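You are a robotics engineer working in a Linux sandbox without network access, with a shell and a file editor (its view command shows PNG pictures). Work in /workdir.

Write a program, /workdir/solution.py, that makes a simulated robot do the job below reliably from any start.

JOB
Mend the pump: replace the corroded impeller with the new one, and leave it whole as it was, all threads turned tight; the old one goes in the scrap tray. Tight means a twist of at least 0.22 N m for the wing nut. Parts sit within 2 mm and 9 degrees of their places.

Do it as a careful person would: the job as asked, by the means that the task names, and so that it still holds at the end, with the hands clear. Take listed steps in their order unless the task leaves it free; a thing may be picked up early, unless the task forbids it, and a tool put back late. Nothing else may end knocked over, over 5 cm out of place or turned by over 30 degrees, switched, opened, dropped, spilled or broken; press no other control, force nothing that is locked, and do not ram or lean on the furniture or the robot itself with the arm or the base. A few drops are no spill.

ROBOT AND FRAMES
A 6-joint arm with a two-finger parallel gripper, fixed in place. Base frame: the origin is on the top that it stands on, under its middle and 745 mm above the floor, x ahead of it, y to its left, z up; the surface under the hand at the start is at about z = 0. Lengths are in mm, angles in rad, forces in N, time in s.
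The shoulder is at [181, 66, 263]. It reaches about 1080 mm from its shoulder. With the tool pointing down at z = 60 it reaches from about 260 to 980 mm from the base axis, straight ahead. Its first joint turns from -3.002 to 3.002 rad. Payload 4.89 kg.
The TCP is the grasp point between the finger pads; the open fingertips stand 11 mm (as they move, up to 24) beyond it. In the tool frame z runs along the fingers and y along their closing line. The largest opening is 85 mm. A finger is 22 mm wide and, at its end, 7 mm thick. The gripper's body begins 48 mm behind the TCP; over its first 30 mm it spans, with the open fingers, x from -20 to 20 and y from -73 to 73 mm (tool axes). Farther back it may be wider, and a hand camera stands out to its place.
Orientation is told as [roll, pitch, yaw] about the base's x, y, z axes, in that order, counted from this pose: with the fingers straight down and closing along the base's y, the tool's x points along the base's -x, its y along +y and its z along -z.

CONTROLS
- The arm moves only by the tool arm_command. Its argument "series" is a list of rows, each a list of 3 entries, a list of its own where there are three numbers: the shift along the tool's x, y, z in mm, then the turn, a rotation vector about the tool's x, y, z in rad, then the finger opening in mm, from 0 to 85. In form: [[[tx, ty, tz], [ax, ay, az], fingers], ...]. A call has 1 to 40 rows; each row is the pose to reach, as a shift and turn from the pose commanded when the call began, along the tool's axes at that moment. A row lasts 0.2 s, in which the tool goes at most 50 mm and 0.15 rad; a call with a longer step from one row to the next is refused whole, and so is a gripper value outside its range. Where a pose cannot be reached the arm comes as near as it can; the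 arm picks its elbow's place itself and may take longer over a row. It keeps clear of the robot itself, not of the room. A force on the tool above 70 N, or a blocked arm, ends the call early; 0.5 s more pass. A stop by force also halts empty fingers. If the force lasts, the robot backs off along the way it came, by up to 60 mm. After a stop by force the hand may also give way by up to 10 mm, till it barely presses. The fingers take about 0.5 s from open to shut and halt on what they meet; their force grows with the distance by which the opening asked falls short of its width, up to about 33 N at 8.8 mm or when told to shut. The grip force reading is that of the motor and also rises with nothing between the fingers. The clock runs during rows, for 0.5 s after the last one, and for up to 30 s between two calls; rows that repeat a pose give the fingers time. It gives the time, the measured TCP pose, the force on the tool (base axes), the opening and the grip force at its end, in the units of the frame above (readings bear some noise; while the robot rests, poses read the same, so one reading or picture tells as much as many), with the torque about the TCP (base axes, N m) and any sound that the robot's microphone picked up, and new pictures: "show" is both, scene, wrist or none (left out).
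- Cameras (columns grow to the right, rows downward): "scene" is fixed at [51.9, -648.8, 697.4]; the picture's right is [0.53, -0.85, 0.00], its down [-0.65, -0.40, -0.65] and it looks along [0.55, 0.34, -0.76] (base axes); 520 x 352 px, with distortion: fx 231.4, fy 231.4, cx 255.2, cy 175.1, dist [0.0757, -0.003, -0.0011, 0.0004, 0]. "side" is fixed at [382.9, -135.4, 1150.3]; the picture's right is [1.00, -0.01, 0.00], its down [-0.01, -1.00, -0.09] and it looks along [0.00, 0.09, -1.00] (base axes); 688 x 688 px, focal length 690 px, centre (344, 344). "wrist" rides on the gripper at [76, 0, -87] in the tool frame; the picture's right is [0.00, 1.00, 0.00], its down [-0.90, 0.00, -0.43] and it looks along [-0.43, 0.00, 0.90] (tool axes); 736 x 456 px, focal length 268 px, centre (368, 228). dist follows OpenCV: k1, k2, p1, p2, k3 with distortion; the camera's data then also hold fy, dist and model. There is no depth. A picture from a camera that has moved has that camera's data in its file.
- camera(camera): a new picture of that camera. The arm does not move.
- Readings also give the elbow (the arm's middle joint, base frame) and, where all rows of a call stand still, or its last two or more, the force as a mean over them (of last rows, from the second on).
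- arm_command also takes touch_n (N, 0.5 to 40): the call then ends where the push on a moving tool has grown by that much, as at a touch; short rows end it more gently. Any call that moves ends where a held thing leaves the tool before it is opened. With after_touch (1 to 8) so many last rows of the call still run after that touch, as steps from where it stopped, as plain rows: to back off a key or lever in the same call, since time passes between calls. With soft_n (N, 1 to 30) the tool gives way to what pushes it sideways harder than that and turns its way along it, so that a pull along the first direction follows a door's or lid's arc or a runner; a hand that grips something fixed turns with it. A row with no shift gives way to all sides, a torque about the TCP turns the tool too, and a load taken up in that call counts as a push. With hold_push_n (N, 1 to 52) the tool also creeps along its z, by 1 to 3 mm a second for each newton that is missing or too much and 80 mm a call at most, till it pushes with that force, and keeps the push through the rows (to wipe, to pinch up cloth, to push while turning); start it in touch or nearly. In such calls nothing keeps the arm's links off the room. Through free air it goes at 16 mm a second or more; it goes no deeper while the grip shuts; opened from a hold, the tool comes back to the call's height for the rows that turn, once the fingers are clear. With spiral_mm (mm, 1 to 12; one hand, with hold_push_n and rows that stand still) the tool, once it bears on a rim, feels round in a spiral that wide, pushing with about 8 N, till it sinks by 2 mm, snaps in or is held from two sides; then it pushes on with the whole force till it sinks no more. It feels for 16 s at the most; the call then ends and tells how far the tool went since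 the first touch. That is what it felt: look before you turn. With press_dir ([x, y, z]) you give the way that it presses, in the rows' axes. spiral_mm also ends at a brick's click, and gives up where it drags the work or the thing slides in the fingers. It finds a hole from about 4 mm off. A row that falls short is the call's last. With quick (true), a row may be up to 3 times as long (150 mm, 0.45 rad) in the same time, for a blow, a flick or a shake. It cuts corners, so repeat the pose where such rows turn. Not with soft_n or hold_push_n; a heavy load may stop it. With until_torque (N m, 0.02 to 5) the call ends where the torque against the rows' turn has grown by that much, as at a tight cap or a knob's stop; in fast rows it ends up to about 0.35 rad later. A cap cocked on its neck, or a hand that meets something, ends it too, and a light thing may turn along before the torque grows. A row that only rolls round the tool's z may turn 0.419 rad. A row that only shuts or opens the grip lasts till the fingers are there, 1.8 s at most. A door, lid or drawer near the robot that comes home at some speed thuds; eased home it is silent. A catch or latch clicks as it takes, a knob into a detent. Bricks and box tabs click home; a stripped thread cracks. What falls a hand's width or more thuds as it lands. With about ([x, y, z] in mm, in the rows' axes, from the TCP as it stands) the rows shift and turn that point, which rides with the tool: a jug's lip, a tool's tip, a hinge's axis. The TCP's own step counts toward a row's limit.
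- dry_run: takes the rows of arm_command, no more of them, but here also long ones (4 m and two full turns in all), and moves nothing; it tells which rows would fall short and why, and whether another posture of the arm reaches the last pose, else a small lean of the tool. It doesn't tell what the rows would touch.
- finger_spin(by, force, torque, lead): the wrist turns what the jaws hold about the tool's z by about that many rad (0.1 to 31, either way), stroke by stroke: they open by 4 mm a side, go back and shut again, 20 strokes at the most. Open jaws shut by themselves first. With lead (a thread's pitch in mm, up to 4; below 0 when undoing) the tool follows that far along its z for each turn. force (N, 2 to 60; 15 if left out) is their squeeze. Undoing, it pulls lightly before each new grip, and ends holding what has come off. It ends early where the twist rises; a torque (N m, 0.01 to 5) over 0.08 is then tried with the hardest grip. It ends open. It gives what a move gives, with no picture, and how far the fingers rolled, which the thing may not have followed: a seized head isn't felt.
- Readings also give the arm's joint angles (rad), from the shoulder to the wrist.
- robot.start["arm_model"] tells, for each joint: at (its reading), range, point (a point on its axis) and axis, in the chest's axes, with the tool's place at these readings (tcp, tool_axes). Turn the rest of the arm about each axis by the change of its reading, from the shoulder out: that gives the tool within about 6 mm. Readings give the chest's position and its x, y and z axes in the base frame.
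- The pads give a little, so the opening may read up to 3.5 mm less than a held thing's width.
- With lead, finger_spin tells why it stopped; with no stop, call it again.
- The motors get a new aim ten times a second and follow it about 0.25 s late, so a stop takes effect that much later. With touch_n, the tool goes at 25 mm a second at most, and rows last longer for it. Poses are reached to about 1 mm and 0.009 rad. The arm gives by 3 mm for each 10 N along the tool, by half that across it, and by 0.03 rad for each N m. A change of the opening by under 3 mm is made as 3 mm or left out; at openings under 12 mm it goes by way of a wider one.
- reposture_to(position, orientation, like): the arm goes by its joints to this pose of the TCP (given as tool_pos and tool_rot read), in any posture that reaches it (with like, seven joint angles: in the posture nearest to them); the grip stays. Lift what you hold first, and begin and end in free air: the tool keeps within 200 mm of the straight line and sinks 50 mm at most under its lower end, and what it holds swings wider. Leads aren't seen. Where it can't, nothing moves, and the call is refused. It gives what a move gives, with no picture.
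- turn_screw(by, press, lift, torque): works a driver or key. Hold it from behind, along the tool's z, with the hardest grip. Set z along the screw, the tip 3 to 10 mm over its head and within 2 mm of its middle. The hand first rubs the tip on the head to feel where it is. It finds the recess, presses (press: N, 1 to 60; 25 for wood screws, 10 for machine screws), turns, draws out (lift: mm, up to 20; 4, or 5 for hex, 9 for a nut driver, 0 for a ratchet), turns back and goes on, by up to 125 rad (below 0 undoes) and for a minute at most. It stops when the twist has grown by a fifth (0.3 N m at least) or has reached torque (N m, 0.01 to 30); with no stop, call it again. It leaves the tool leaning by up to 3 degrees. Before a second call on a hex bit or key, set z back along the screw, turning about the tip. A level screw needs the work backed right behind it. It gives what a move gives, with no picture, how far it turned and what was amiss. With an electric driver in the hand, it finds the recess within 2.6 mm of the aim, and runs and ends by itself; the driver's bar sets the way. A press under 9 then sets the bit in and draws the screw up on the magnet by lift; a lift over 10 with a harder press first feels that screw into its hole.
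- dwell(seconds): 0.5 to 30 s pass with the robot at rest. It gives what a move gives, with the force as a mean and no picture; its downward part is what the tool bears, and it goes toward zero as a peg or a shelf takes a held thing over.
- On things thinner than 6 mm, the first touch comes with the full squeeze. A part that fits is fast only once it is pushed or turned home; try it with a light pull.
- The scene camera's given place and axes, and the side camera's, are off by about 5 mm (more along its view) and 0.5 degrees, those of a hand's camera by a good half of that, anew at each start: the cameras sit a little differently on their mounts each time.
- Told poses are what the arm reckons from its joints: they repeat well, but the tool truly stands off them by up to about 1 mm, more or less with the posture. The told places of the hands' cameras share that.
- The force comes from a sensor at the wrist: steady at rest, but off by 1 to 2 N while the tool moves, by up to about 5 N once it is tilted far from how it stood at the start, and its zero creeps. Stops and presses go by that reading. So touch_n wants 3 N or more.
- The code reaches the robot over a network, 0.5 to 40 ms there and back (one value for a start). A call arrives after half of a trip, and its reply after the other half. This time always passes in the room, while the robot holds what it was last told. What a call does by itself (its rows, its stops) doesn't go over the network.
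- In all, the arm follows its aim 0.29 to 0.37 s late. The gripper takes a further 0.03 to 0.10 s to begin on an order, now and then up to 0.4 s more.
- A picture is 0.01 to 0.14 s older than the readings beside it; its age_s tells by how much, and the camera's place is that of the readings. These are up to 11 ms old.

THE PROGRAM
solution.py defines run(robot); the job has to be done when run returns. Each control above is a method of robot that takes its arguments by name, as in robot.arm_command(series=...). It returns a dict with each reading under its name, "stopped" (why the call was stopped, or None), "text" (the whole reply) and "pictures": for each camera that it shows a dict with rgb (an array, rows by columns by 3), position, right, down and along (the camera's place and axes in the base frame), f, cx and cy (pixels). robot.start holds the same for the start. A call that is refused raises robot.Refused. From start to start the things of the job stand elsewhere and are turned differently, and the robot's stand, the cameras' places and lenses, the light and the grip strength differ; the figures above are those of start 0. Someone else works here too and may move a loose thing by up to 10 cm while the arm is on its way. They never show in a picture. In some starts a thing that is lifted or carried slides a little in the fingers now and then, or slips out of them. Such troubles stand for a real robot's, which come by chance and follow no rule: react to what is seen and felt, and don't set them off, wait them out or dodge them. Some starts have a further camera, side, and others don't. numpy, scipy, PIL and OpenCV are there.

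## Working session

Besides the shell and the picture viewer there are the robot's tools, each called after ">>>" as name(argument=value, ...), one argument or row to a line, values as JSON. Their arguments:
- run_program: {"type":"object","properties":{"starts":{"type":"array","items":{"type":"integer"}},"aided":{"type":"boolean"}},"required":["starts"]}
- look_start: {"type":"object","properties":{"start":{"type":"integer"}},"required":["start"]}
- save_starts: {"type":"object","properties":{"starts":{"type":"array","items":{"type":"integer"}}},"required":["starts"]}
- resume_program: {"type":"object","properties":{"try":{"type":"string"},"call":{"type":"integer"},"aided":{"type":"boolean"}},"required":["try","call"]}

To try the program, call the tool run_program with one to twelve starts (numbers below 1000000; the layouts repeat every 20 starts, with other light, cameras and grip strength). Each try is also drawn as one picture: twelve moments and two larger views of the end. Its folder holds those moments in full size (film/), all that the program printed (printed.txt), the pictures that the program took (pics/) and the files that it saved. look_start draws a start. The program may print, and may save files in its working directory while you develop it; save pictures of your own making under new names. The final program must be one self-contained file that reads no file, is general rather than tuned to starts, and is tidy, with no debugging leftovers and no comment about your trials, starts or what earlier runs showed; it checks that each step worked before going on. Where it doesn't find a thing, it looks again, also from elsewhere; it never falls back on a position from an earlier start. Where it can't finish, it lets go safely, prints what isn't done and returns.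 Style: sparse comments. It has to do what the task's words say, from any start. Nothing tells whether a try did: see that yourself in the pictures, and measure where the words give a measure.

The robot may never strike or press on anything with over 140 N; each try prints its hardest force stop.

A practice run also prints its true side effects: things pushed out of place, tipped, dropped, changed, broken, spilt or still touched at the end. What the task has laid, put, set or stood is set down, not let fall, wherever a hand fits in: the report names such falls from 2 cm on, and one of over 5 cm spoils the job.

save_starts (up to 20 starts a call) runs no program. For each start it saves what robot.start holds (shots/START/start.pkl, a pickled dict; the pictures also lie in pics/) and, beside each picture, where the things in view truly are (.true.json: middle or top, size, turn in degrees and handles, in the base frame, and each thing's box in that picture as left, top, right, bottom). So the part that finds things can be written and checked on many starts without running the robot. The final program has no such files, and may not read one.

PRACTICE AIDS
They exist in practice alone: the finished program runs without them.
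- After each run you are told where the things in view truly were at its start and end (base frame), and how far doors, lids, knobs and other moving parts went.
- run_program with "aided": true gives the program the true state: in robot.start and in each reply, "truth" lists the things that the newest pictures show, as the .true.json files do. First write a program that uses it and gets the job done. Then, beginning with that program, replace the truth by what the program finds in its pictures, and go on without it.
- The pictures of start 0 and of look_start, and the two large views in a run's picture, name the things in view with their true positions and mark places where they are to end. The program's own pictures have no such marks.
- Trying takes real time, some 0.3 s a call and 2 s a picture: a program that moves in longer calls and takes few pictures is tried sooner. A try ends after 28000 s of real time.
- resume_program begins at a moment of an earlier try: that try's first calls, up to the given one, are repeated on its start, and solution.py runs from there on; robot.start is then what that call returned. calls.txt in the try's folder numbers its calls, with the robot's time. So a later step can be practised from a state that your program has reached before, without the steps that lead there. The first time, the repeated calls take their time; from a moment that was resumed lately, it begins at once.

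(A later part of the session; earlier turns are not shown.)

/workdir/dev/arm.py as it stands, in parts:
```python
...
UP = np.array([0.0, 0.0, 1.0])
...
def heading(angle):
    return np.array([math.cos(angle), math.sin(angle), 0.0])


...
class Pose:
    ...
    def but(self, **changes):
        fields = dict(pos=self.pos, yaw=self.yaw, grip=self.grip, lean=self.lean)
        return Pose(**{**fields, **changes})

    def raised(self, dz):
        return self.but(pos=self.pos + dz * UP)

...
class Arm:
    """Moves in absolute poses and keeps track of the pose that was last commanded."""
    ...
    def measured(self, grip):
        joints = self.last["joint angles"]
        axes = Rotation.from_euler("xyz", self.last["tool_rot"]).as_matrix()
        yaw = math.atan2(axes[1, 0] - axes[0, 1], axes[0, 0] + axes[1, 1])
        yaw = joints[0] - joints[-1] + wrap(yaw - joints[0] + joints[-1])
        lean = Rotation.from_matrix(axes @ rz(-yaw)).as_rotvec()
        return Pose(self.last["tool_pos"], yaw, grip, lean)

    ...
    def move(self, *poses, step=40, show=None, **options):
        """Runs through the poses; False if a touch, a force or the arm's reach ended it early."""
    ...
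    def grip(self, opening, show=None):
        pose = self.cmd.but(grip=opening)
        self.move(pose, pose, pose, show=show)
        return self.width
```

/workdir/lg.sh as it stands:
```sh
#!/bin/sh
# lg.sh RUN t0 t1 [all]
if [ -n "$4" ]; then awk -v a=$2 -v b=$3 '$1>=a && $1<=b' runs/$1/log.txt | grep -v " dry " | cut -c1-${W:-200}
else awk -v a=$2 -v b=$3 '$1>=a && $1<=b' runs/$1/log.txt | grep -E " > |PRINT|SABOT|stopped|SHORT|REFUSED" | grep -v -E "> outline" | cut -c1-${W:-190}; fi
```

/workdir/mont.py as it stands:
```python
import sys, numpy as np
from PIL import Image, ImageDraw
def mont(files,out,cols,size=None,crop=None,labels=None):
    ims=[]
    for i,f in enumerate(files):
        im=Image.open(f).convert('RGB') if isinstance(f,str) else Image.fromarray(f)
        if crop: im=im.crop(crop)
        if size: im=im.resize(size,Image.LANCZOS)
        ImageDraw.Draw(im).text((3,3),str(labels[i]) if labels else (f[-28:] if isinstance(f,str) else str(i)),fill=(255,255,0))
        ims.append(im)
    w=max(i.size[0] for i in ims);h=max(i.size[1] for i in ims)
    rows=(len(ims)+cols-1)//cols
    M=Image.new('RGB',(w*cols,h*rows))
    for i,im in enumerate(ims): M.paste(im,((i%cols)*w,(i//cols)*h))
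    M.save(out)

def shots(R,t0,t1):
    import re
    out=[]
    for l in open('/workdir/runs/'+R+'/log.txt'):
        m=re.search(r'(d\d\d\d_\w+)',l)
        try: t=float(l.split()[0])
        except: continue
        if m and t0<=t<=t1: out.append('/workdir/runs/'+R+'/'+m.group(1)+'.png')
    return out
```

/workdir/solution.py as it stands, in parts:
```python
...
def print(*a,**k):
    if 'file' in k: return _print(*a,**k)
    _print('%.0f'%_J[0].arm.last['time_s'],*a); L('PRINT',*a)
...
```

```bash
cd /workdir && ./lg.sh 025_start13 418 450 all; echo 15; ./lg.sh 025_start15 330 470 | grep -v match; echo 14; ./lg.sh 025_start14 1240 1380 | grep -v match; echo 4; ./lg.sh 025_start4 615 905 | grep -v match
```

```text
 419.1 #127   > refit scrap tray [366.0, -615.0, 0.0] y82.5 t0 TRUE [367.0, -616.0, 4.0] y-99.0 tNone 0.1s
 419.1 #129 set_down/_follow 9  [364.2, -609.1, 67.1] [-0.0, -0.0, -1.3] w 23.7 F [-0.1, -0.7, -1.1] Tz -0.01    
 422.0 #130 scrap/set_down 13 {'touch_n': 3} [364.2, -608.9, 41.3] [-0.0, -0.0, -1.3] w 23.7 F [-0.2, -0.2, -1.1] Tz -0.01    
 425.3 #131 set_down/release 3  [364.2, -608.9, 41.2] [-0.0, -0.0, -1.3] w 42.0 F [-0.08, -0.42, 0.13] Tz -0.01    
 426.8 #132 scrap/set_down 6  [364.0, -609.2, 76.4] [-0.0, -0.0, -1.3] w 42.0 F [0.4, -0.2, -0.6] Tz -0.02    
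 428.7 #133 _persist/scrap 2  [363.9, -608.9, 116.7] [-0.0, -0.0, -1.3] w 42.0 F [0.0, -0.3, -0.4] Tz -0.03    d032_scrap
 429.8 #133   > refit scrap tray [366.0, -618.0, 0.0] y82.5 t0 TRUE [367.0, -616.0, 4.0] y-99.0 tNone 0.1s
 429.8 #133   > outline [0.742, -0.027, -0.0, -0.0, -0.0, -0.281] share 0.72
 429.8 #133   > outline [0.134, -0.198, -0.0, 0.0, -0.0, -0.264] share 0.50
 429.8 #133   > refit corroded impeller [365.4, -615.3, 4.0] y57.1 t0 TRUE [366.0, -614.0, 17.0] y-17.0 t0 0.1s
 429.8 #135 take/_follow 15  [190.9, -700.7, 100.7] [-0.0, 0.0, -2.26] w 45.9 F [0.1, -0.5, 0.0] Tz 0.0    d033__follow
 435.1 #135   > outline [-0.173, -1.178, 0.001, -0.0, 0.0, -0.0] share 0.53
 435.1 #135   > outline [-0.304, -0.272, 0.001, -0.0, 0.0, 0.051] share 0.48
 435.1 #135   > refit new impeller [188.7, -701.0, 0.0] y17.8 t0 TRUE [190.0, -701.0, 13.0] y-157.0 t0 0.2s
 435.1 #136 fetch/take 10 {'touch_n': 5} [188.9, -701.5, 61.1] [-0.0, 0.0, -2.26] w 45.9 F [0.3, -0.5, 0.4] Tz 0.0    d034_take
 438.0 #136   > outline [-0.401, -3.045, 0.001, 0.0, 0.0, 0.002] share 0.46
 438.0 #136   > outline [-0.797, -0.981, 0.001, 0.0, 0.0, 0.062] share 0.49
 438.0 #136   > refit new impeller [189.0, -702.0, 0.0] y21.9 t0 TRUE [190.0, -701.0, 13.0] y-157.0 t0 0.3s
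 438.0 #137 fetch/take 7 {'touch_n': 5} [189.0, -702.5, 35.0] [-0.0, 0.0, -2.26] w 45.9 F [-0.1, -0.9, 0.2] Tz 0.01    d035_take
 440.5 #137   > outline [-0.62, -2.296, 0.001, -0.0, 0.0, -0.005] share 0.59
 440.5 #137   > outline [-0.781, -0.516, 0.001, -0.0, 0.0, 0.016] share 0.62
 440.5 #137   > refit new impeller [189.1, -701.8, 0.0] y22.7 t0 TRUE [190.0, -701.0, 13.0] y-157.0 t0 0.2s
 440.5 #137   > grasp new impeller plain  w 24 yaw -2.26 lean [0. 0. 0.]
 440.5 #138 _close_on/close_on 2  [189.9, -701.4, 35.3] [0.0, -0.0, -2.27] w 45.9 F [0.1, -0.8, 0.1] Tz 0.0    
 441.8 #139 _close_on/close_on 3  [189.8, -701.6, 35.4] [0.0, -0.0, -2.27] w 24.0 F [-0.01, -0.66, 0.1] Tz -0.01    
 443.3 #139   > hold new impeller in hand [-0.6 -0.  35.4] 0.0s
 443.3 #140 fetch/lift 2  [189.5, -701.4, 45.6] [0.0, -0.0, -2.27] w 24.0 F [-0.2, -0.7, -2.2] Tz -0.03    
 444.4 #142 fit/_follow 21  [211.0, -500.4, 219.7] [0.0, -0.0, -1.09] w 24.0 F [-0.36, -0.6, -1.79] Tz -0.02    d036__follow
 449.4 #142   > outline [0.021, -0.068, 0.412, -0.009, -0.003, -0.006] share 0.86
 449.4 #142   > gauge new impeller in hand [-0.5 -0.1 35.8] 0.1s
 449.4 #143 _persist/fit 2  [211.1, -500.7, 215.5] [-0.0, -0.0, -1.1] w 24.0 F [0.0, -1.1, -2.0] Tz -0.01    
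15
 332.2 #96 PRINT Trying again: the corroded impeller slipped out
 349.2 #102   > candidates corroded impeller [[251.0, -648.0, 10.0], [423.0, -532.0, 36.0], [475.0, -560.0, 16.0]] 0.2s
 362.3 #106   > examine corroded impeller [253.1, -648.8, 4.0] y1.9 t0 TRUE [254.0, -649.0, 17.0] y-85.0 t0 2.8s
 377.5 #109   > refit corroded impeller [253.1, -648.3, 4.0] y12.9 t0 TRUE [254.0, -649.0, 17.0] y-85.0 t0 0.2s
 380.5 #110   > refit corroded impeller [253.1, -648.4, 4.0] y10.9 t0 TRUE [254.0, -649.0, 17.0] y-85.0 t0 0.2s
 382.9 #111   > refit corroded impeller [253.3, -648.3, 4.0] y0.3 t0 TRUE [254.0, -649.0, 17.0] y-85.0 t0 0.2s
 382.9 #111   > grasp corroded impeller plain  w 24 yaw -3.89 lean [0. 0. 0.]
 386.0 #113   > hold corroded impeller in hand [ 0.4  0.  35.6] 0.0s
 387.1 #115 SABOTAGE corroded impeller ('scrap', '') at [ 271. -704.  121.] 12 21
 395.8 #121 PRINT Trying again: the corroded impeller slipped out
 411.7 #127   > candidates corroded impeller [[267.0, -692.0, 10.0], [427.0, -532.0, 36.0]] 0.3s
 424.8 #131   > examine corroded impeller [267.3, -690.6, 4.0] y2.4 t0 TRUE [268.0, -690.0, 17.0] y-8.0 t0 3.1s
 433.0 #133   > refit corroded impeller [267.6, -690.6, 4.0] y69.8 t0 TRUE [268.0, -690.0, 17.0] y-8.0 t0 0.2s
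 436.0 #134   > refit corroded impeller [267.5, -690.7, 4.0] y74.8 t0 TRUE [268.0, -690.0, 17.0] y-8.0 t0 0.2s
 438.4 #135   > refit corroded impeller [267.6, -690.9, 4.0] y76.4 t0 TRUE [268.0, -690.0, 17.0] y-8.0 t0 0.2s
 438.4 #135   > grasp corroded impeller plain  w 24 yaw 0.04 lean [0. 0. 0.]
 441.4 #137   > hold corroded impeller in hand [-0.4  0.  36.1] 0.0s
 446.7 #140   > refit scrap tray [274.4, -666.4, 0.0] y7.5 t0 TRUE [274.0, -667.0, 4.0] y7.0 tNone 0.1s
 449.6 #143 scrap/set_down 13 {'touch_n': 3} [274.4, -666.0, 40.1] [-0.0, 0.0, -1.85] w 23.7 F [-0.2, 0.5, -1.5] Tz -0.01 stopped in row 13: the force on the tool changed by as much as was a
 457.2 #146   > refit scrap tray [274.4, -666.4, 0.0] y7.5 t0 TRUE [274.0, -667.0, 4.0] y7.0 tNone 0.1s
 457.2 #146   > refit corroded impeller [273.7, -667.0, 4.0] y49.6 t0 TRUE [275.0, -667.0, 17.0] y-116.0 t0 0.1s
 465.9 #148   > refit new impeller [126.0, -619.0, 0.0] y65.3 t0 TRUE [126.0, -619.0, 13.0] y-114.0 t0 0.2s
 468.7 #149   > refit new impeller [126.0, -618.9, 0.0] y66.2 t0 TRUE [126.0, -619.0, 13.0] y-114.0 t0 0.2s
14
1242.1 #462 PRINT Trying again: the first wing nut slipped out
1256.8 #468   > candidates first wing nut [[630.0, -108.0, 9.0], [206.0, 280.0, 9.0], [190.0, -60.0, 9.0], [234.0, -40.0, 9.0], [322.0, 96.0, 9.0], [170.0, 192.0, 9.0]] 0.4s
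1270.4 #472   > examine first wing nut [620.8, -112.1, 22.3] y-103.0 t178 TRUE [621.0, -112.0, 11.0] y-157.0 t180 5.6s
1289.3 #475   > refit first wing nut [620.8, -112.4, 22.3] y-101.1 t178 TRUE [621.0, -112.0, 11.0] y-157.0 t180 0.1s
1292.2 #476   > refit first wing nut [620.6, -112.2, 22.3] y-102.8 t178 TRUE [621.0, -112.0, 11.0] y-157.0 t180 0.1s
1294.6 #477   > refit first wing nut [620.7, -112.2, 22.3] y-102.9 t178 TRUE [621.0, -112.0, 11.0] y-157.0 t180 0.1s
1294.6 #477   > grasp first wing nut ODD  w 15 yaw -2.13 lean [ 0.89 -0.55  0.  ]
1297.6 #479   > hold first wing nut in hand [ 4.7  0.  16.8] 0.0s
1298.7 #480   > spots first wing nut [[610.0, -120.0, 0.0], [566.0, -132.0, 0.0], [578.0, -88.0, 0.0]] 0.3s
1307.2 #483 park/set_down 13 {'touch_n': 3} [626.0, -127.1, 28.7] [-0.0, 1.04, -0.46] w 14.0 F [-0.1, -1.2, 1.8] Tz -0.18 stopped in row 11: the force on the tool changed by as much as was a
1315.6 #487   > refit first wing nut [610.0, -119.0, 22.1] y-157.7 t180  0.1s
1318.5 #488   > refit first wing nut [610.2, -119.3, 22.1] y-155.8 t180  0.1s
1320.5 #489   > refit first wing nut [610.3, -119.1, 22.1] y-159.0 t180  0.1s
1320.5 #489   > grasp first wing nut ODD  w 15 yaw -0.24 lean [0.25 1.01 0.  ]
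1323.3 #491   > hold first wing nut in hand [ 5.4  0.  17.2] 0.0s
1324.4 #492   > spots first wing nut [[626.0, -120.0, 0.0], [582.0, -108.0, 0.0], [582.0, -60.0, 0.0]] 0.3s
1327.3 #495 park/set_down 14 {'touch_n': 3} [642.5, -127.2, 25.7] [0.0, 1.05, -0.44] w 14.0 F [-0.4, -1.3, 1.3] Tz -0.2 stopped in row 13: the force on the tool changed by as much as was ask
1336.2 #499   > refit first wing nut [625.7, -118.6, 22.1] y-156.1 t180  0.1s
1339.4 #500   > refit first wing nut [625.9, -118.5, 22.1] y-155.2 t180  0.1s
1341.7 #501   > refit first wing nut [625.6, -118.5, 22.1] y-157.2 t180  0.1s
1341.7 #501   > grasp first wing nut ODD  w 15 yaw -0.20 lean [0.21 1.02 0.  ]
1344.5 #503   > hold first wing nut in hand [ 5.6 -0.  17.4] 0.0s
1345.5 #504   > spots first wing nut [[642.0, -120.0, 0.0], [598.0, -108.0, 0.0], [566.0, -140.0, 0.0]] 0.3s
1348.5 #507 park/set_down 13 {'touch_n': 3} [658.3, -127.6, 25.6] [-0.0, 1.04, -0.43] w 14.4 F [-0.1, -1.0, 1.5] Tz -0.15 stopped in row 13: the force on the tool changed by as much as was a
1357.9 #512   > refit first wing nut [640.2, -119.1, 22.1] y-155.3 t180 TRUE [641.0, -120.0, 11.0] y-44.0 t180 0.1s
1361.1 #513   > refit first wing nut [640.3, -119.5, 22.1] y-154.5 t180 TRUE [641.0, -120.0, 11.0] y-44.0 t180 0.1s
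1363.2 #514   > refit first wing nut [640.2, -119.3, 22.1] y-155.8 t180 TRUE [641.0, -120.0, 11.0] y-44.0 t180 0.1s
1363.2 #514   > grasp first wing nut ODD  w 15 yaw -0.18 lean [0.18 1.03 0.  ]
1366.0 #516   > hold first wing nut in hand [ 5.5  0.  16.7] 0.0s
1367.0 #517 PRINT Trying again: the first wing nut couldn't be stood up
1367.0 #517   > spots first wing nut [[642.0, -120.0, 0.0], [610.0, -88.0, 0.0], [586.0, -128.0, 0.0]] 0.3s
1367.0 #517 PRINT Stopped: there is no room for the first wing nut. Not done: screwing on the first wing nut.
1367.0 #517   > spots first wing nut [[642.0, -120.0, 0.0], [610.0, -88.0, 0.0], [586.0, -128.0, 0.0]] 0.3s
1367.0 #518 run/withdraw 6 {'touch_n': 3} [657.2, -122.0, 25.7] [0.0, 1.04, -0.17] w 14.0 F [-0.4, -2.5, 1.1] Tz -0.33 stopped in row 6: the force on the tool changed by as much as was aske 
4
 620.4 #214 PRINT Trying again: the cover slipped out
 636.0 #220   > candidates cover [[460.0, -370.0, 27.0], [228.0, -230.0, 43.0], [304.0, 166.0, 27.0], [308.0, -270.0, 189.0]] 0.2s
 649.9 #226   > examine cover [454.7, -364.5, 52.3] y155.9 t179 TRUE [439.0, -366.0, 26.0] y94.0 t180 12.6s
 667.1 #228   > refit cover [454.9, -364.8, 52.3] y156.1 t179 TRUE [439.0, -366.0, 26.0] y94.0 t180 0.1s
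 670.0 #229   > refit cover [454.5, -364.7, 52.3] y156.3 t179 TRUE [439.0, -366.0, 26.0] y94.0 t180 0.2s
 672.3 #230   > refit cover [454.2, -364.6, 52.3] y156.2 t179 TRUE [439.0, -366.0, 26.0] y94.0 t180 0.2s
 672.3 #230   > grasp cover ODD  w 24 yaw -1.51 lean [0. 0. 0.]
 675.1 #232   > hold cover in hand [68.5 -0.   3.4] 0.0s
 682.2 #233   > spots cover [[532.0, -234.0, 0.0], [584.0, -206.0, 0.0], [488.0, -614.0, 0.0]] 0.2s
 687.4 #236 park/set_down 17 {'touch_n': 3} [622.7, -313.4, 152.4] [0.0, 0.0, -0.72] w 23.5 F [0.1, -0.5, -4.8] Tz -0.01 stopped in row 12: the force on the tool changed by as much as was as
 699.8 #239 set_down/roll_down 40 {'touch_n': 20} [554.7, -255.2, 155.1] [-0.0, 0.0, -0.72] w 23.1 F [-0.3, 0.2, -2.3] Tz 0.0 stopped in row 9: the force on the tool changed by as much as wa
 708.7 #243   > refit cover None TRUE [560.0, -296.0, 26.0] y82.0 t180 0.0s
 711.0 #245 PRINT Trying again: the cover wasn't where it had been seen
 725.2 #251   > candidates cover [[584.0, -302.0, 27.0], [336.0, -258.0, 179.0], [236.0, -286.0, 43.0], [288.0, 166.0, 27.0]] 0.2s
 739.4 #257   > examine cover [575.9, -298.2, 52.1] y50.3 t180 TRUE [560.0, -296.0, 26.0] y82.0 t180 11.1s
 757.4 #259   > refit cover [575.9, -298.1, 52.1] y50.4 t180 TRUE [560.0, -296.0, 26.0] y82.0 t180 0.1s
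 760.3 #260   > refit cover [575.8, -297.6, 52.1] y50.1 t180 TRUE [560.0, -296.0, 26.0] y82.0 t180 0.1s
 762.6 #261   > refit cover [575.6, -297.7, 52.1] y50.2 t180 TRUE [560.0, -296.0, 26.0] y82.0 t180 0.2s
 762.6 #261   > grasp cover ODD  w 24 yaw -1.72 lean [0. 0. 0.]
 765.4 #263   > hold cover in hand [68.4 -0.   4.3] 0.0s
 772.4 #264   > spots cover [[584.0, -206.0, 0.0], [540.0, -230.0, 0.0], [632.0, -202.0, 0.0]] 0.3s
 777.5 #267 park/set_down 17 {'touch_n': 3} [683.8, -275.4, 150.4] [0.0, 0.0, -0.61] w 23.5 F [0.2, -0.2, -5.0] Tz -0.01 stopped in row 13: the force on the tool changed by as much as was as
 790.2 #270 set_down/roll_down 40 {'touch_n': 20} [593.7, -213.8, 147.8] [-0.02, -0.0, -0.62] w 23.1 F [0.0, -0.4, -6.0] Tz -0.01 stopped in row 14: the force on the tool changed by as much 
 800.3 #274   > refit cover None TRUE [782.0, -224.0, 26.0] y-126.0 t180 0.0s
 802.5 #276 PRINT Trying again: the cover wasn't where it had been seen
 816.8 #282   > candidates cover [[768.0, -226.0, 27.0], [216.0, -310.0, 27.0], [296.0, 174.0, 27.0]] 0.2s
 835.3 #288   > examine cover [770.8, -214.5, 52.2] y-120.7 t179 TRUE [782.0, -224.0, 26.0] y-126.0 t180 11.2s
 854.5 #290   > refit cover [772.9, -213.1, 52.2] y-121.1 t179 TRUE [782.0, -224.0, 26.0] y-126.0 t180 0.2s
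 857.4 #291   > refit cover [771.1, -213.9, 52.2] y-120.4 t179 TRUE [782.0, -224.0, 26.0] y-126.0 t180 0.2s
 859.9 #292   > refit cover [780.4, -223.7, 52.2] y-131.4 t179 TRUE [782.0, -224.0, 26.0] y-126.0 t180 0.2s
 862.5 #294 PRINT Trying again: the cover wasn't where it had been seen
 865.1 #296   > refit cover [774.4, -214.0, 52.2] y-122.2 t179 TRUE [782.0, -224.0, 26.0] y-126.0 t180 0.1s
 867.9 #297   > refit cover [773.7, -209.3, 52.2] y150.4 t179 TRUE [782.0, -224.0, 26.0] y-126.0 t180 0.2s
 870.3 #299 PRINT Trying again: the cover wasn't where it had been seen
 874.8 #301   > refit cover [779.0, -219.4, 52.2] y153.9 t179 TRUE [782.0, -224.0, 26.0] y-126.0 t180 0.1s
 877.6 #302   > refit cover [777.2, -219.6, 52.2] y-99.8 t179 TRUE [782.0, -224.0, 26.0] y-126.0 t180 0.2s
 880.0 #304 PRINT Trying again: the cover wasn't where it had been seen
 884.7 #306   > refit cover [770.4, -214.9, 52.2] y-120.4 t179 TRUE [782.0, -224.0, 26.0] y-126.0 t180 0.1s
 888.2 #307   > refit cover [770.9, -214.9, 52.2] y-120.6 t179 TRUE [782.0, -224.0, 26.0] y-126.0 t180 0.1s
 890.5 #308   > refit cover [770.6, -214.6, 52.2] y-120.5 t179 TRUE [782.0, -224.0, 26.0] y-126.0 t180 0.2s
 890.5 #308   > grasp cover ODD  w 24 yaw -2.21 lean [0. 0. 0.]
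 893.3 #310   > hold cover in hand [68.2 -0.   3.7] 0.0s
 900.4 #311   > spots cover [[588.0, -202.0, 0.0], [636.0, -202.0, 0.0], [720.0, -258.0, 0.0]] 0.2s
 900.4 #311 PRINT Stopped: there is no room for the cover. Not done: fitting the cover, screwing on the second wing nut, screwing on the first wing nut.
 900.4 #311   > spots cover [[588.0, -202.0, 0.0], [636.0, -202.0, 0.0], [720.0, -258.0, 0.0]] 0.2s
 900.4 #312 run/withdraw 40 {'touch_n': 3} [770.2, -215.1, 180.0] [-0.0, 0.0, -2.21] w 23.5 F [0.1, -0.7, -5.9] Tz -0.02 stopped in row 2: the force on the tool changed by as much as was ask
```

```bash
cd /workdir && W=260 ./lg.sh 025_start4 672 711 all; W=260 ./lg.sh 025_start4 765 802 all; grep -n "hold_push" runs/025_start4/calls.txt | cut -c1-600 | head; ls runs/025_start4/film; python3 -c "
from mont import *
mont(shots('025_start4',660,712)+shots('025_start1',265,284),'v/a.png',3,(600,372))
"
```

```text
 672.3 #230   > match [454.2, -364.6, 52.3] y156.2 t179 0.93 0.2s
 672.3 #230   > refit cover [454.2, -364.6, 52.3] y156.2 t179 TRUE [439.0, -366.0, 26.0] y94.0 t180 0.2s
 672.3 #230   > grasp cover ODD  w 24 yaw -1.51 lean [0. 0. 0.]
 672.3 #231 _close_on/close_on 2  [458.3, -432.9, 55.7] [-0.0, 0.0, -1.51] w 43.7 F [0.3, -0.8, 0.3] Tz -0.02    
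 673.6 #232 _close_on/close_on 3  [458.2, -433.0, 55.9] [-0.0, -0.0, -1.51] w 23.5 F [-0.08, -1.34, 0.62] Tz -0.01    
 675.1 #232   > hold cover in hand [68.5 -0.   3.4] 0.0s
 675.1 #233 fetch/lift 32  [453.9, -363.9, 180.8] [0.0, 0.0, -1.51] w 23.5 F [0.3, -0.4, -5.1] Tz -0.02    
 682.2 #233   > spots cover [[532.0, -234.0, 0.0], [584.0, -206.0, 0.0], [488.0, -614.0, 0.0]] 0.2s
 682.2 #235 set_down/_follow 16  [623.4, -313.5, 171.2] [0.0, -0.0, -0.72] w 23.5 F [0.1, -0.4, -4.6] Tz -0.02    
 687.4 #236 park/set_down 17 {'touch_n': 3} [622.7, -313.4, 152.4] [0.0, 0.0, -0.72] w 23.5 F [0.1, -0.5, -4.8] Tz -0.01 stopped in row 12: the force on the tool changed by as much as was ask   
 690.2 #237 set_down/roll_down 40 {'hold_push_n': 4, 'press_dir': [0.0, 0.0, 1.0]} [572.8, -270.5, 152.8] [0.01, -0.0, -0.72] w 23.1 F [1.8, -1.5, -0.9] Tz -0.07    
 698.9 #238 set_down/roll_down 1 {'hold_push_n': 4, 'press_dir': [0.0, 0.0, 1.0]} [571.3, -268.3, 153.0] [-0.0, 0.0, -0.72] w 23.1 F [1.3, -1.7, -0.4] Tz -0.04    
 699.8 #239 set_down/roll_down 40 {'touch_n': 20} [554.7, -255.2, 155.1] [-0.0, 0.0, -0.72] w 23.1 F [-0.3, 0.2, -2.3] Tz 0.0 stopped in row 9: the force on the tool changed by as much as was aske   
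 702.0 #240 set_down/release 3  [555.2, -255.5, 154.8] [-0.0, -0.01, -0.72] w 42.0 F [-0.04, -0.47, -0.64] Tz -0.01    
 703.5 #241 park/set_down 6  [555.2, -255.4, 189.9] [-0.0, -0.01, -0.72] w 42.0 F [0.4, -0.7, -0.7] Tz -0.02    
 705.3 #243 take/_follow 9  [531.9, -234.3, 118.1] [-0.0, -0.0, -0.72] w 64.0 F [0.4, -0.3, 0.0] Tz -0.02    d066__follow
 708.7 #243   > refit cover None TRUE [560.0, -296.0, 26.0] y82.0 t180 0.0s
 708.7 #244 fetch/take 3  [531.9, -234.4, 118.3] [-0.0, -0.01, -0.72] w 64.0 F [0.13, -0.37, 0.11] Tz -0.01    
 710.1 #245 fetch/take 1  [531.9, -234.4, 158.6] [-0.0, -0.01, -0.72] w 64.0 F [0.2, 0.1, -0.8] Tz -0.03    
 711.0 #245 PRINT Trying again: the cover wasn't where it had been seen
 711.0 #247 look_round/_follow 20  [498.0, -253.7, 330.0] [0.0, -0.0, -2.61] w 84.8 F [0.7, 0.1, -0.57] Tz -0.02    d067__follow
 765.4 #263   > hold cover in hand [68.4 -0.   4.3] 0.0s
 765.4 #264 fetch/lift 32  [576.0, -297.5, 181.3] [-0.0, -0.0, -1.72] w 23.5 F [0.4, -0.7, -5.6] Tz -0.02    
 772.4 #264   > spots cover [[584.0, -206.0, 0.0], [540.0, -230.0, 0.0], [632.0, -202.0, 0.0]] 0.3s
 772.4 #266 set_down/_follow 15  [683.2, -275.4, 171.4] [0.0, -0.0, -0.61] w 23.5 F [0.1, -0.3, -4.3] Tz -0.01    
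 777.5 #267 park/set_down 17 {'touch_n': 3} [683.8, -275.4, 150.4] [0.0, 0.0, -0.61] w 23.5 F [0.2, -0.2, -5.0] Tz -0.01 stopped in row 13: the force on the tool changed by as much as was ask   
 780.6 #268 set_down/roll_down 40 {'hold_push_n': 4, 'press_dir': [0.0, 0.0, 1.0]} [628.4, -236.8, 156.5] [0.0, 0.0, -0.61] w 23.5 F [2.0, -0.1, -0.3] Tz -0.01    
 789.3 #269 set_down/roll_down 1 {'hold_push_n': 4, 'press_dir': [0.0, 0.0, 1.0]} [627.9, -236.5, 156.7] [0.0, -0.0, -0.61] w 23.5 F [3.4, 1.1, 10.4] Tz -0.02    
 790.2 #270 set_down/roll_down 40 {'touch_n': 20} [593.7, -213.8, 147.8] [-0.02, -0.0, -0.62] w 23.1 F [0.0, -0.4, -6.0] Tz -0.01 stopped in row 14: the force on the tool changed by as much as was ask   
 793.5 #271 set_down/release 3  [594.1, -213.8, 148.9] [-0.02, -0.01, -0.62] w 42.0 F [0.48, -0.02, -1.77] Tz -0.02    
 795.4 #272 park/set_down 6  [594.4, -213.3, 183.8] [-0.02, -0.01, -0.62] w 42.0 F [0.6, -0.3, -0.9] Tz -0.01    
 797.2 #274 take/_follow 7  [584.4, -206.5, 119.8] [-0.0, 0.0, -0.62] w 64.0 F [0.4, -0.6, -0.1] Tz -0.01    d076__follow
 800.3 #274   > refit cover None TRUE [782.0, -224.0, 26.0] y-126.0 t180 0.0s
 800.3 #275 fetch/take 3  [584.4, -206.5, 119.9] [-0.0, 0.0, -0.62] w 64.0 F [0.52, -0.58, -0.19] Tz -0.01    
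 801.7 #276 fetch/take 1  [584.6, -206.6, 159.5] [-0.0, -0.0, -0.62] w 64.0 F [0.6, -0.3, -1.3] Tz -0.02    
00_0s.png
01_30s.png
02_72s.png
03_105s.png
04_153s.png
05_210s.png
06_304s.png
07_388s.png
08_545s.png
09_675s.png
10_880s.png
11_931s.png
```

View /workdir/v/a.png

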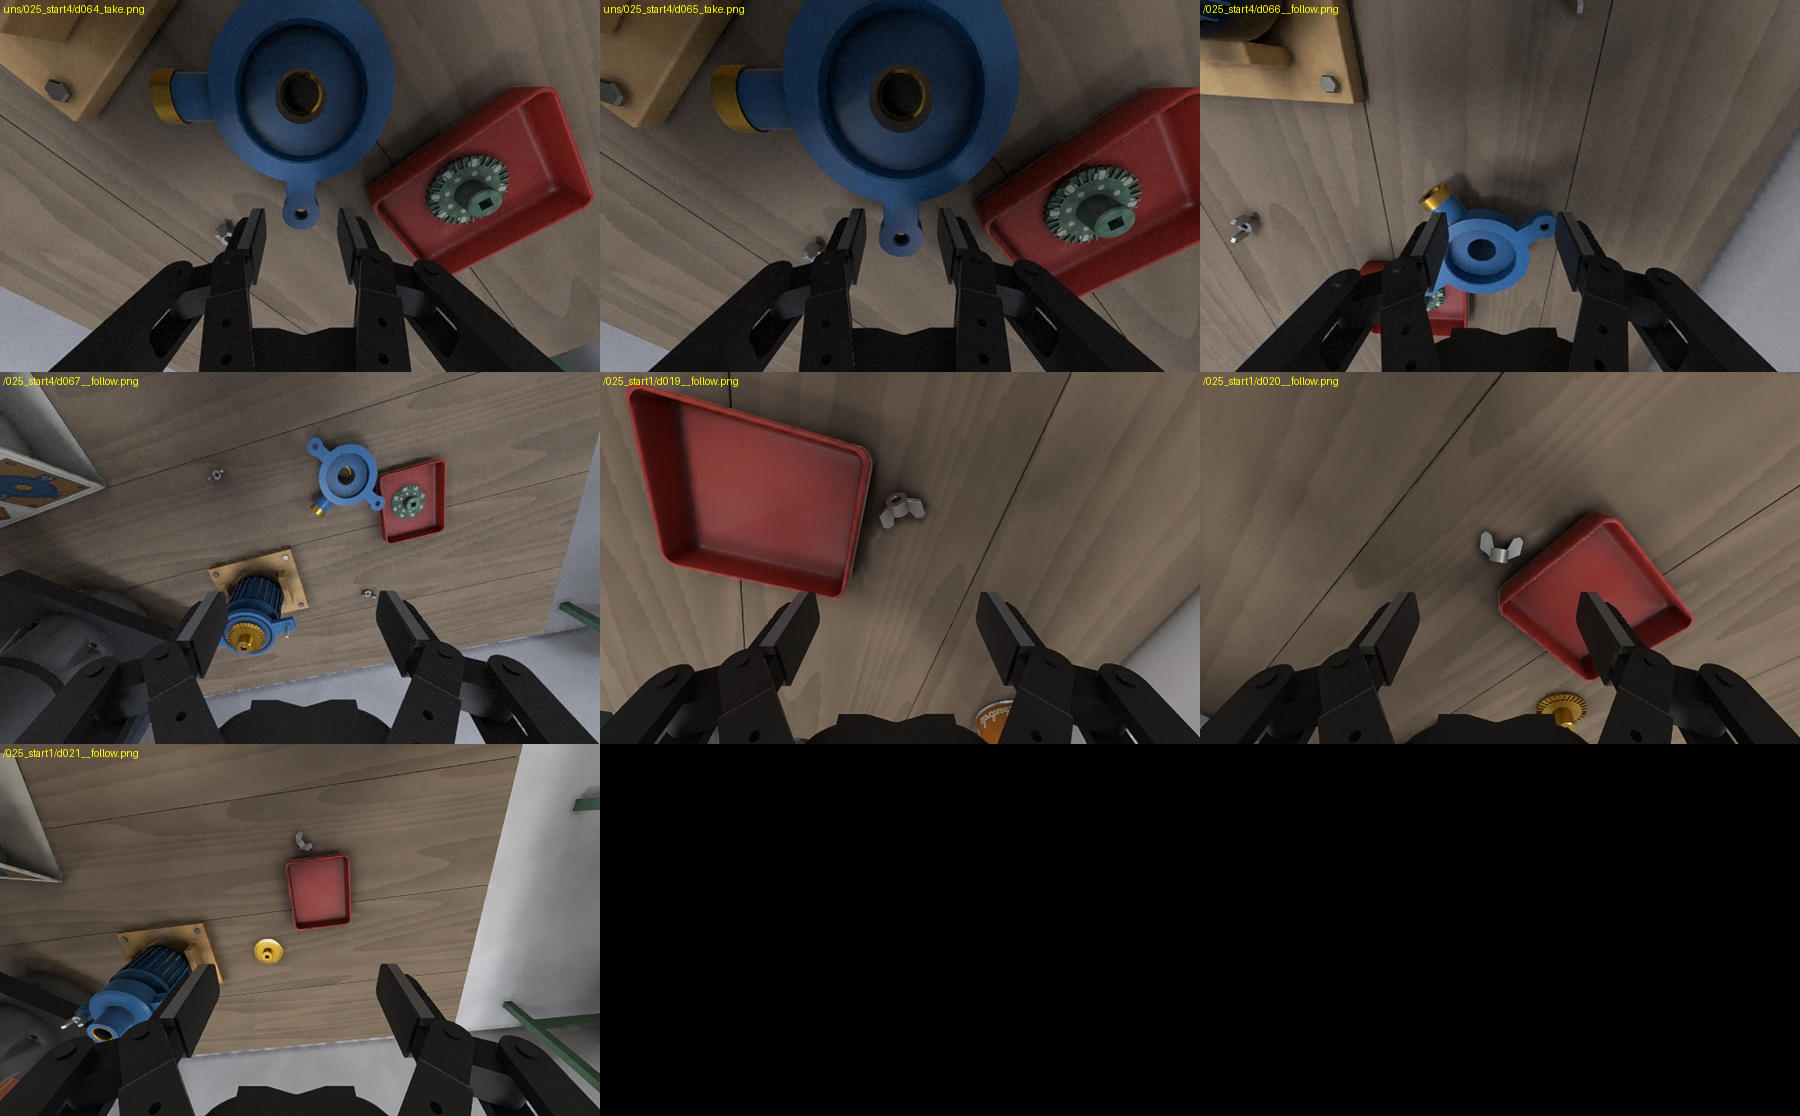

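```bash
cd /workdir && grep -n "^23[4-8]" runs/025_start4/calls.txt | cut -c1-200; head -3 runs/025_start4/calls.txt | cut -c1-200; cat > dev/e8.py <<'E'

def run(robot):
    arm=Arm(robot); arm.cmd=arm.measured(0); p=arm.cmd
    d=-heading(p.yaw); th0=0.29; Lr=148
    def P(th): return p.but(pos=p.pos+d*Lr*(math.sin(th)+math.sin(th0))+UP*Lr*(math.cos(th)-math.cos(th0)))
    def rep(t): print(t,((np.array(arm.last['tool_pos'])-p.pos)@d).round(1),arm.last['tool_pos'][2],'Fd',(np.array(arm.last['ft_force'])@d).round(1),'Fz',arm.last['ft_force'][2],arm.last['width'],arm.last['stopped'])
    rep('start')
    arm.move(*[P(t) for t in np.linspace(-th0,0.85,40)],hold_push_n=12,show='both'); rep('arc'); print('nominal',P(.85).pos[2])
    q=arm.cmd; dz=q.pos[2]-P(.85).pos[2]
    arm.move(*[P(t).raised(dz*(1.36-t)/.51) for t in np.linspace(0.85,1.36,14)],show='both'); rep('down')
    arm.grip(44,show='both'); arm.move(arm.cmd.raised(100),show='both')
E
cat dev/arm.py dev/e8.py > solution.py
```

```text
234:234 683.5 s dry_run
235:235 687.4 s arm_command
236:236 690.2 s arm_command
237:237 698.9 s arm_command
238:238 699.8 s arm_command
1 0.5 s dry_run
2 6.5 s arm_command
3 6.7 s dry_run
```

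>>> resume_program(
  try="025_start4",
  call=236,
  aided=true,
)

```text
start 4: the program ran to its end; ended at 705 s after 4 calls; force stops 0; side effects: tp cover was dropped, not set down; picture: runs/026_start4/film.png
truly, at the start (base frame, mm): new impeller middle [473.0, -306.0, 13.0], turned -54.0 degrees; pump cover middle [281.0, -285.0, 176.0], turned -45.0 degrees; wing nut middle [243.0, -226.0, 171.0], turned -45.0 degrees; wing nut middle [339.0, -322.0, 171.0], turned -45.0 degrees; corroded impeller middle [291.0, -274.0, 165.0], turned -45.0 degrees; scrap tray inside top [594.0, -431.0, 4.0], turned -45.0 degrees
truly, at the end (base frame, mm): new impeller middle [291.0, -274.0, 165.0], turned -45.0 degrees; pump cover middle [526.0, -236.0, 26.0], turned -33.0 degrees; wing nut middle [464.0, -106.0, 11.0], turned -33.0 degrees; wing nut middle [396.0, -491.0, 11.0], turned -69.0 degrees; corroded impeller middle [595.0, -430.0, 17.0], turned -50.0 degrees; scrap tray inside top [594.0, -431.0, 4.0], turned -45.0 degrees; scrap tray middle [594.0, -431.0, 14.0], turned -45.0 degrees
start 0.0 152.9 Fd -0.4 Fz -4.8 23.5 stopped in row 12: the force on the tool changed by as much as was asked; the commanded pose now lies on the row's line, as far along as the tool got
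arc 153.1 109.7 Fd -0.3 Fz -0.9 23.5 None
nominal 108.7574120150982
down 186.8 43.0 Fd -1.8 Fz -1.6 23.5 None
```

```bash
cd /workdir && ls runs/026_start4 runs/026_start4/pics && python3 -c "
from mont import *
import glob
mont(sorted(glob.glob('runs/026_start4/pics/*wrist.png'))[-4:]+sorted(glob.glob('runs/026_start4/pics/*scene.png'))[-4:],'v/a.png',4,(460,300))
"
```

```text
runs/026_start4:
calls.txt
film
film.png
pics
printed.txt
solution.py

runs/026_start4/pics:
282_scene.json
282_scene.png
282_wrist.json
282_wrist.png
283_scene.json
283_scene.png
283_wrist.json
283_wrist.png
284_scene.json
284_scene.png
284_wrist.json
284_wrist.png
285_scene.json
285_scene.png
285_wrist.json
285_wrist.png
```

View /workdir/v/a.png

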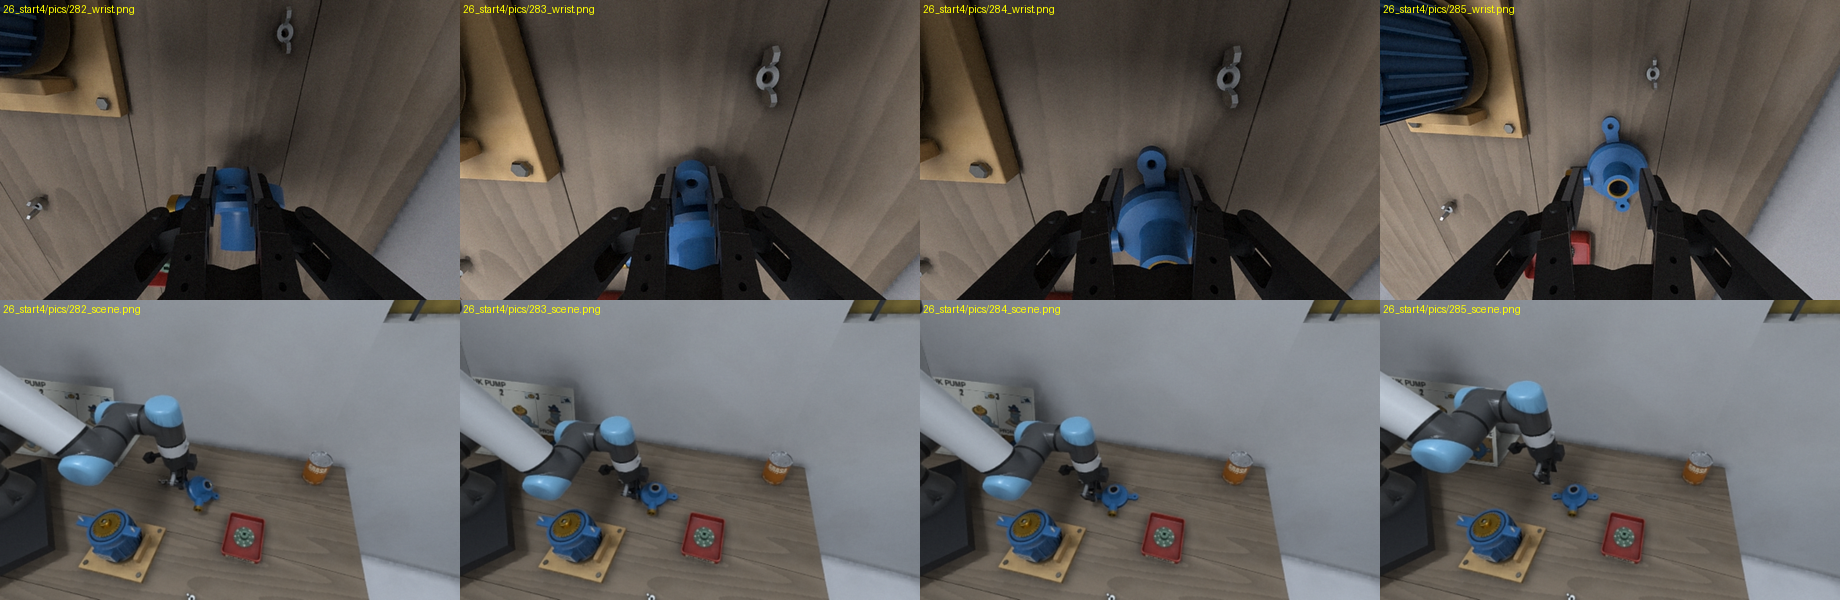

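```bash
cd /workdir && printf 'def run(robot):\n    robot.dwell(seconds=1)\n' > solution.py; grep SABOT runs/025_start{4,13,15,7,6,14,0,3,11,8}/log.txt | grep -v nut | cut -c1-150
```

```text
runs/025_start4/log.txt: 294.6 #78 SABOTAGE cover ('lift_cover', '') at [ 441. -233.  184.] 4 16
runs/025_start4/log.txt: 361.7 #104 SABOTAGE cover ('lift_cover', '') at [ 600. -190.   96.] 12 16
runs/025_start4/log.txt: 513.3 #170 SABOTAGE cover ('fit', 'cover') at [ 292. -274.  239.] 13 17
runs/025_start4/log.txt: 610.9 #208 SABOTAGE cover ('fit', 'cover') at [ 352. -265.  239.] 17 27
runs/025_start13/log.txt: 327.9 #90 SABOTAGE corroded impeller ('scrap', '') at [ 299. -596.  196.] 3 11
runs/025_start15/log.txt: 324.8 #90 SABOTAGE corroded impeller ('scrap', '') at [ 269. -694.  154.] 6 12
runs/025_start15/log.txt: 387.1 #115 SABOTAGE corroded impeller ('scrap', '') at [ 271. -704.  121.] 12 21
runs/025_start15/log.txt: 475.0 #154 SABOTAGE new impeller ('fit', 'new impeller') at [ 211. -500.  220.] 22 24
runs/025_start7/log.txt: 389.0 #117 SABOTAGE corroded impeller ('scrap', '') at [ 677. -518.  107.] 0 6
runs/025_start6/log.txt: 529.0 #180 SABOTAGE corroded impeller ('scrap', '') at [ 536. -354.   59.] 4 6
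runs/025_start6/log.txt: 586.8 #206 SABOTAGE corroded impeller ('scrap', '') at [ 536. -354.   99.] 1 6
runs/025_start14/log.txt: 590.2 #199 SABOTAGE new impeller ('fit', 'new impeller') at [ 343. -192.  219.] 8 13
runs/025_start14/log.txt: 678.9 #235 SABOTAGE new impeller ('fit', 'new impeller') at [ 373. -236.  215.] 6 13
runs/025_start14/log.txt: 765.9 #273 SABOTAGE cover ('fit', 'cover') at [ 432. -364.  150.] 6 19
runs/025_start14/log.txt: 831.3 #299 SABOTAGE cover ('fit', 'cover') at [ 447. -389.  117.] 0 16
runs/025_start0/log.txt: 347.1 #102 SABOTAGE cover ('lift_cover', '') at [ 524. -434.  124.] 12 20
runs/025_start3/log.txt: 394.7 #126 SABOTAGE cover ('lift_cover', '') at [ 363. -498.  159.] 11 26
runs/025_start11/log.txt: 461.6 #151 SABOTAGE cover ('lift_cover', '') at [ 575. -259.  209.] 3 18
runs/025_start8/log.txt: 503.2 #163 SABOTAGE corroded impeller ('scrap', '') at [ 560. -424.  145.] 18 24
```

>>> resume_program(
  try="025_start4",
  call=228,
  aided=true,
)

```text
start 4: the program ran to its end; ended at 669 s after 1 calls; force stops 0; side effects: tp cover was dropped, not set down; picture: runs/027_start4/film.png
truly, at the start (base frame, mm): new impeller middle [473.0, -306.0, 13.0], turned -54.0 degrees; pump cover middle [281.0, -285.0, 176.0], turned -45.0 degrees; wing nut middle [243.0, -226.0, 171.0], turned -45.0 degrees; wing nut middle [339.0, -322.0, 171.0], turned -45.0 degrees; corroded impeller middle [291.0, -274.0, 165.0], turned -45.0 degrees; scrap tray inside top [594.0, -431.0, 4.0], turned -45.0 degrees
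truly, at the end (base frame, mm): new impeller middle [291.0, -274.0, 165.0], turned -45.0 degrees; pump cover middle [439.0, -366.0, 26.0], turned 94.0 degrees; wing nut middle [464.0, -106.0, 11.0], turned -33.0 degrees; wing nut middle [396.0, -491.0, 11.0], turned -69.0 degrees; corroded impeller middle [595.0, -430.0, 17.0], turned -50.0 degrees; scrap tray inside top [594.0, -431.0, 4.0], turned -45.0 degrees; scrap tray middle [594.0, -431.0, 14.0], turned -45.0 degrees
```

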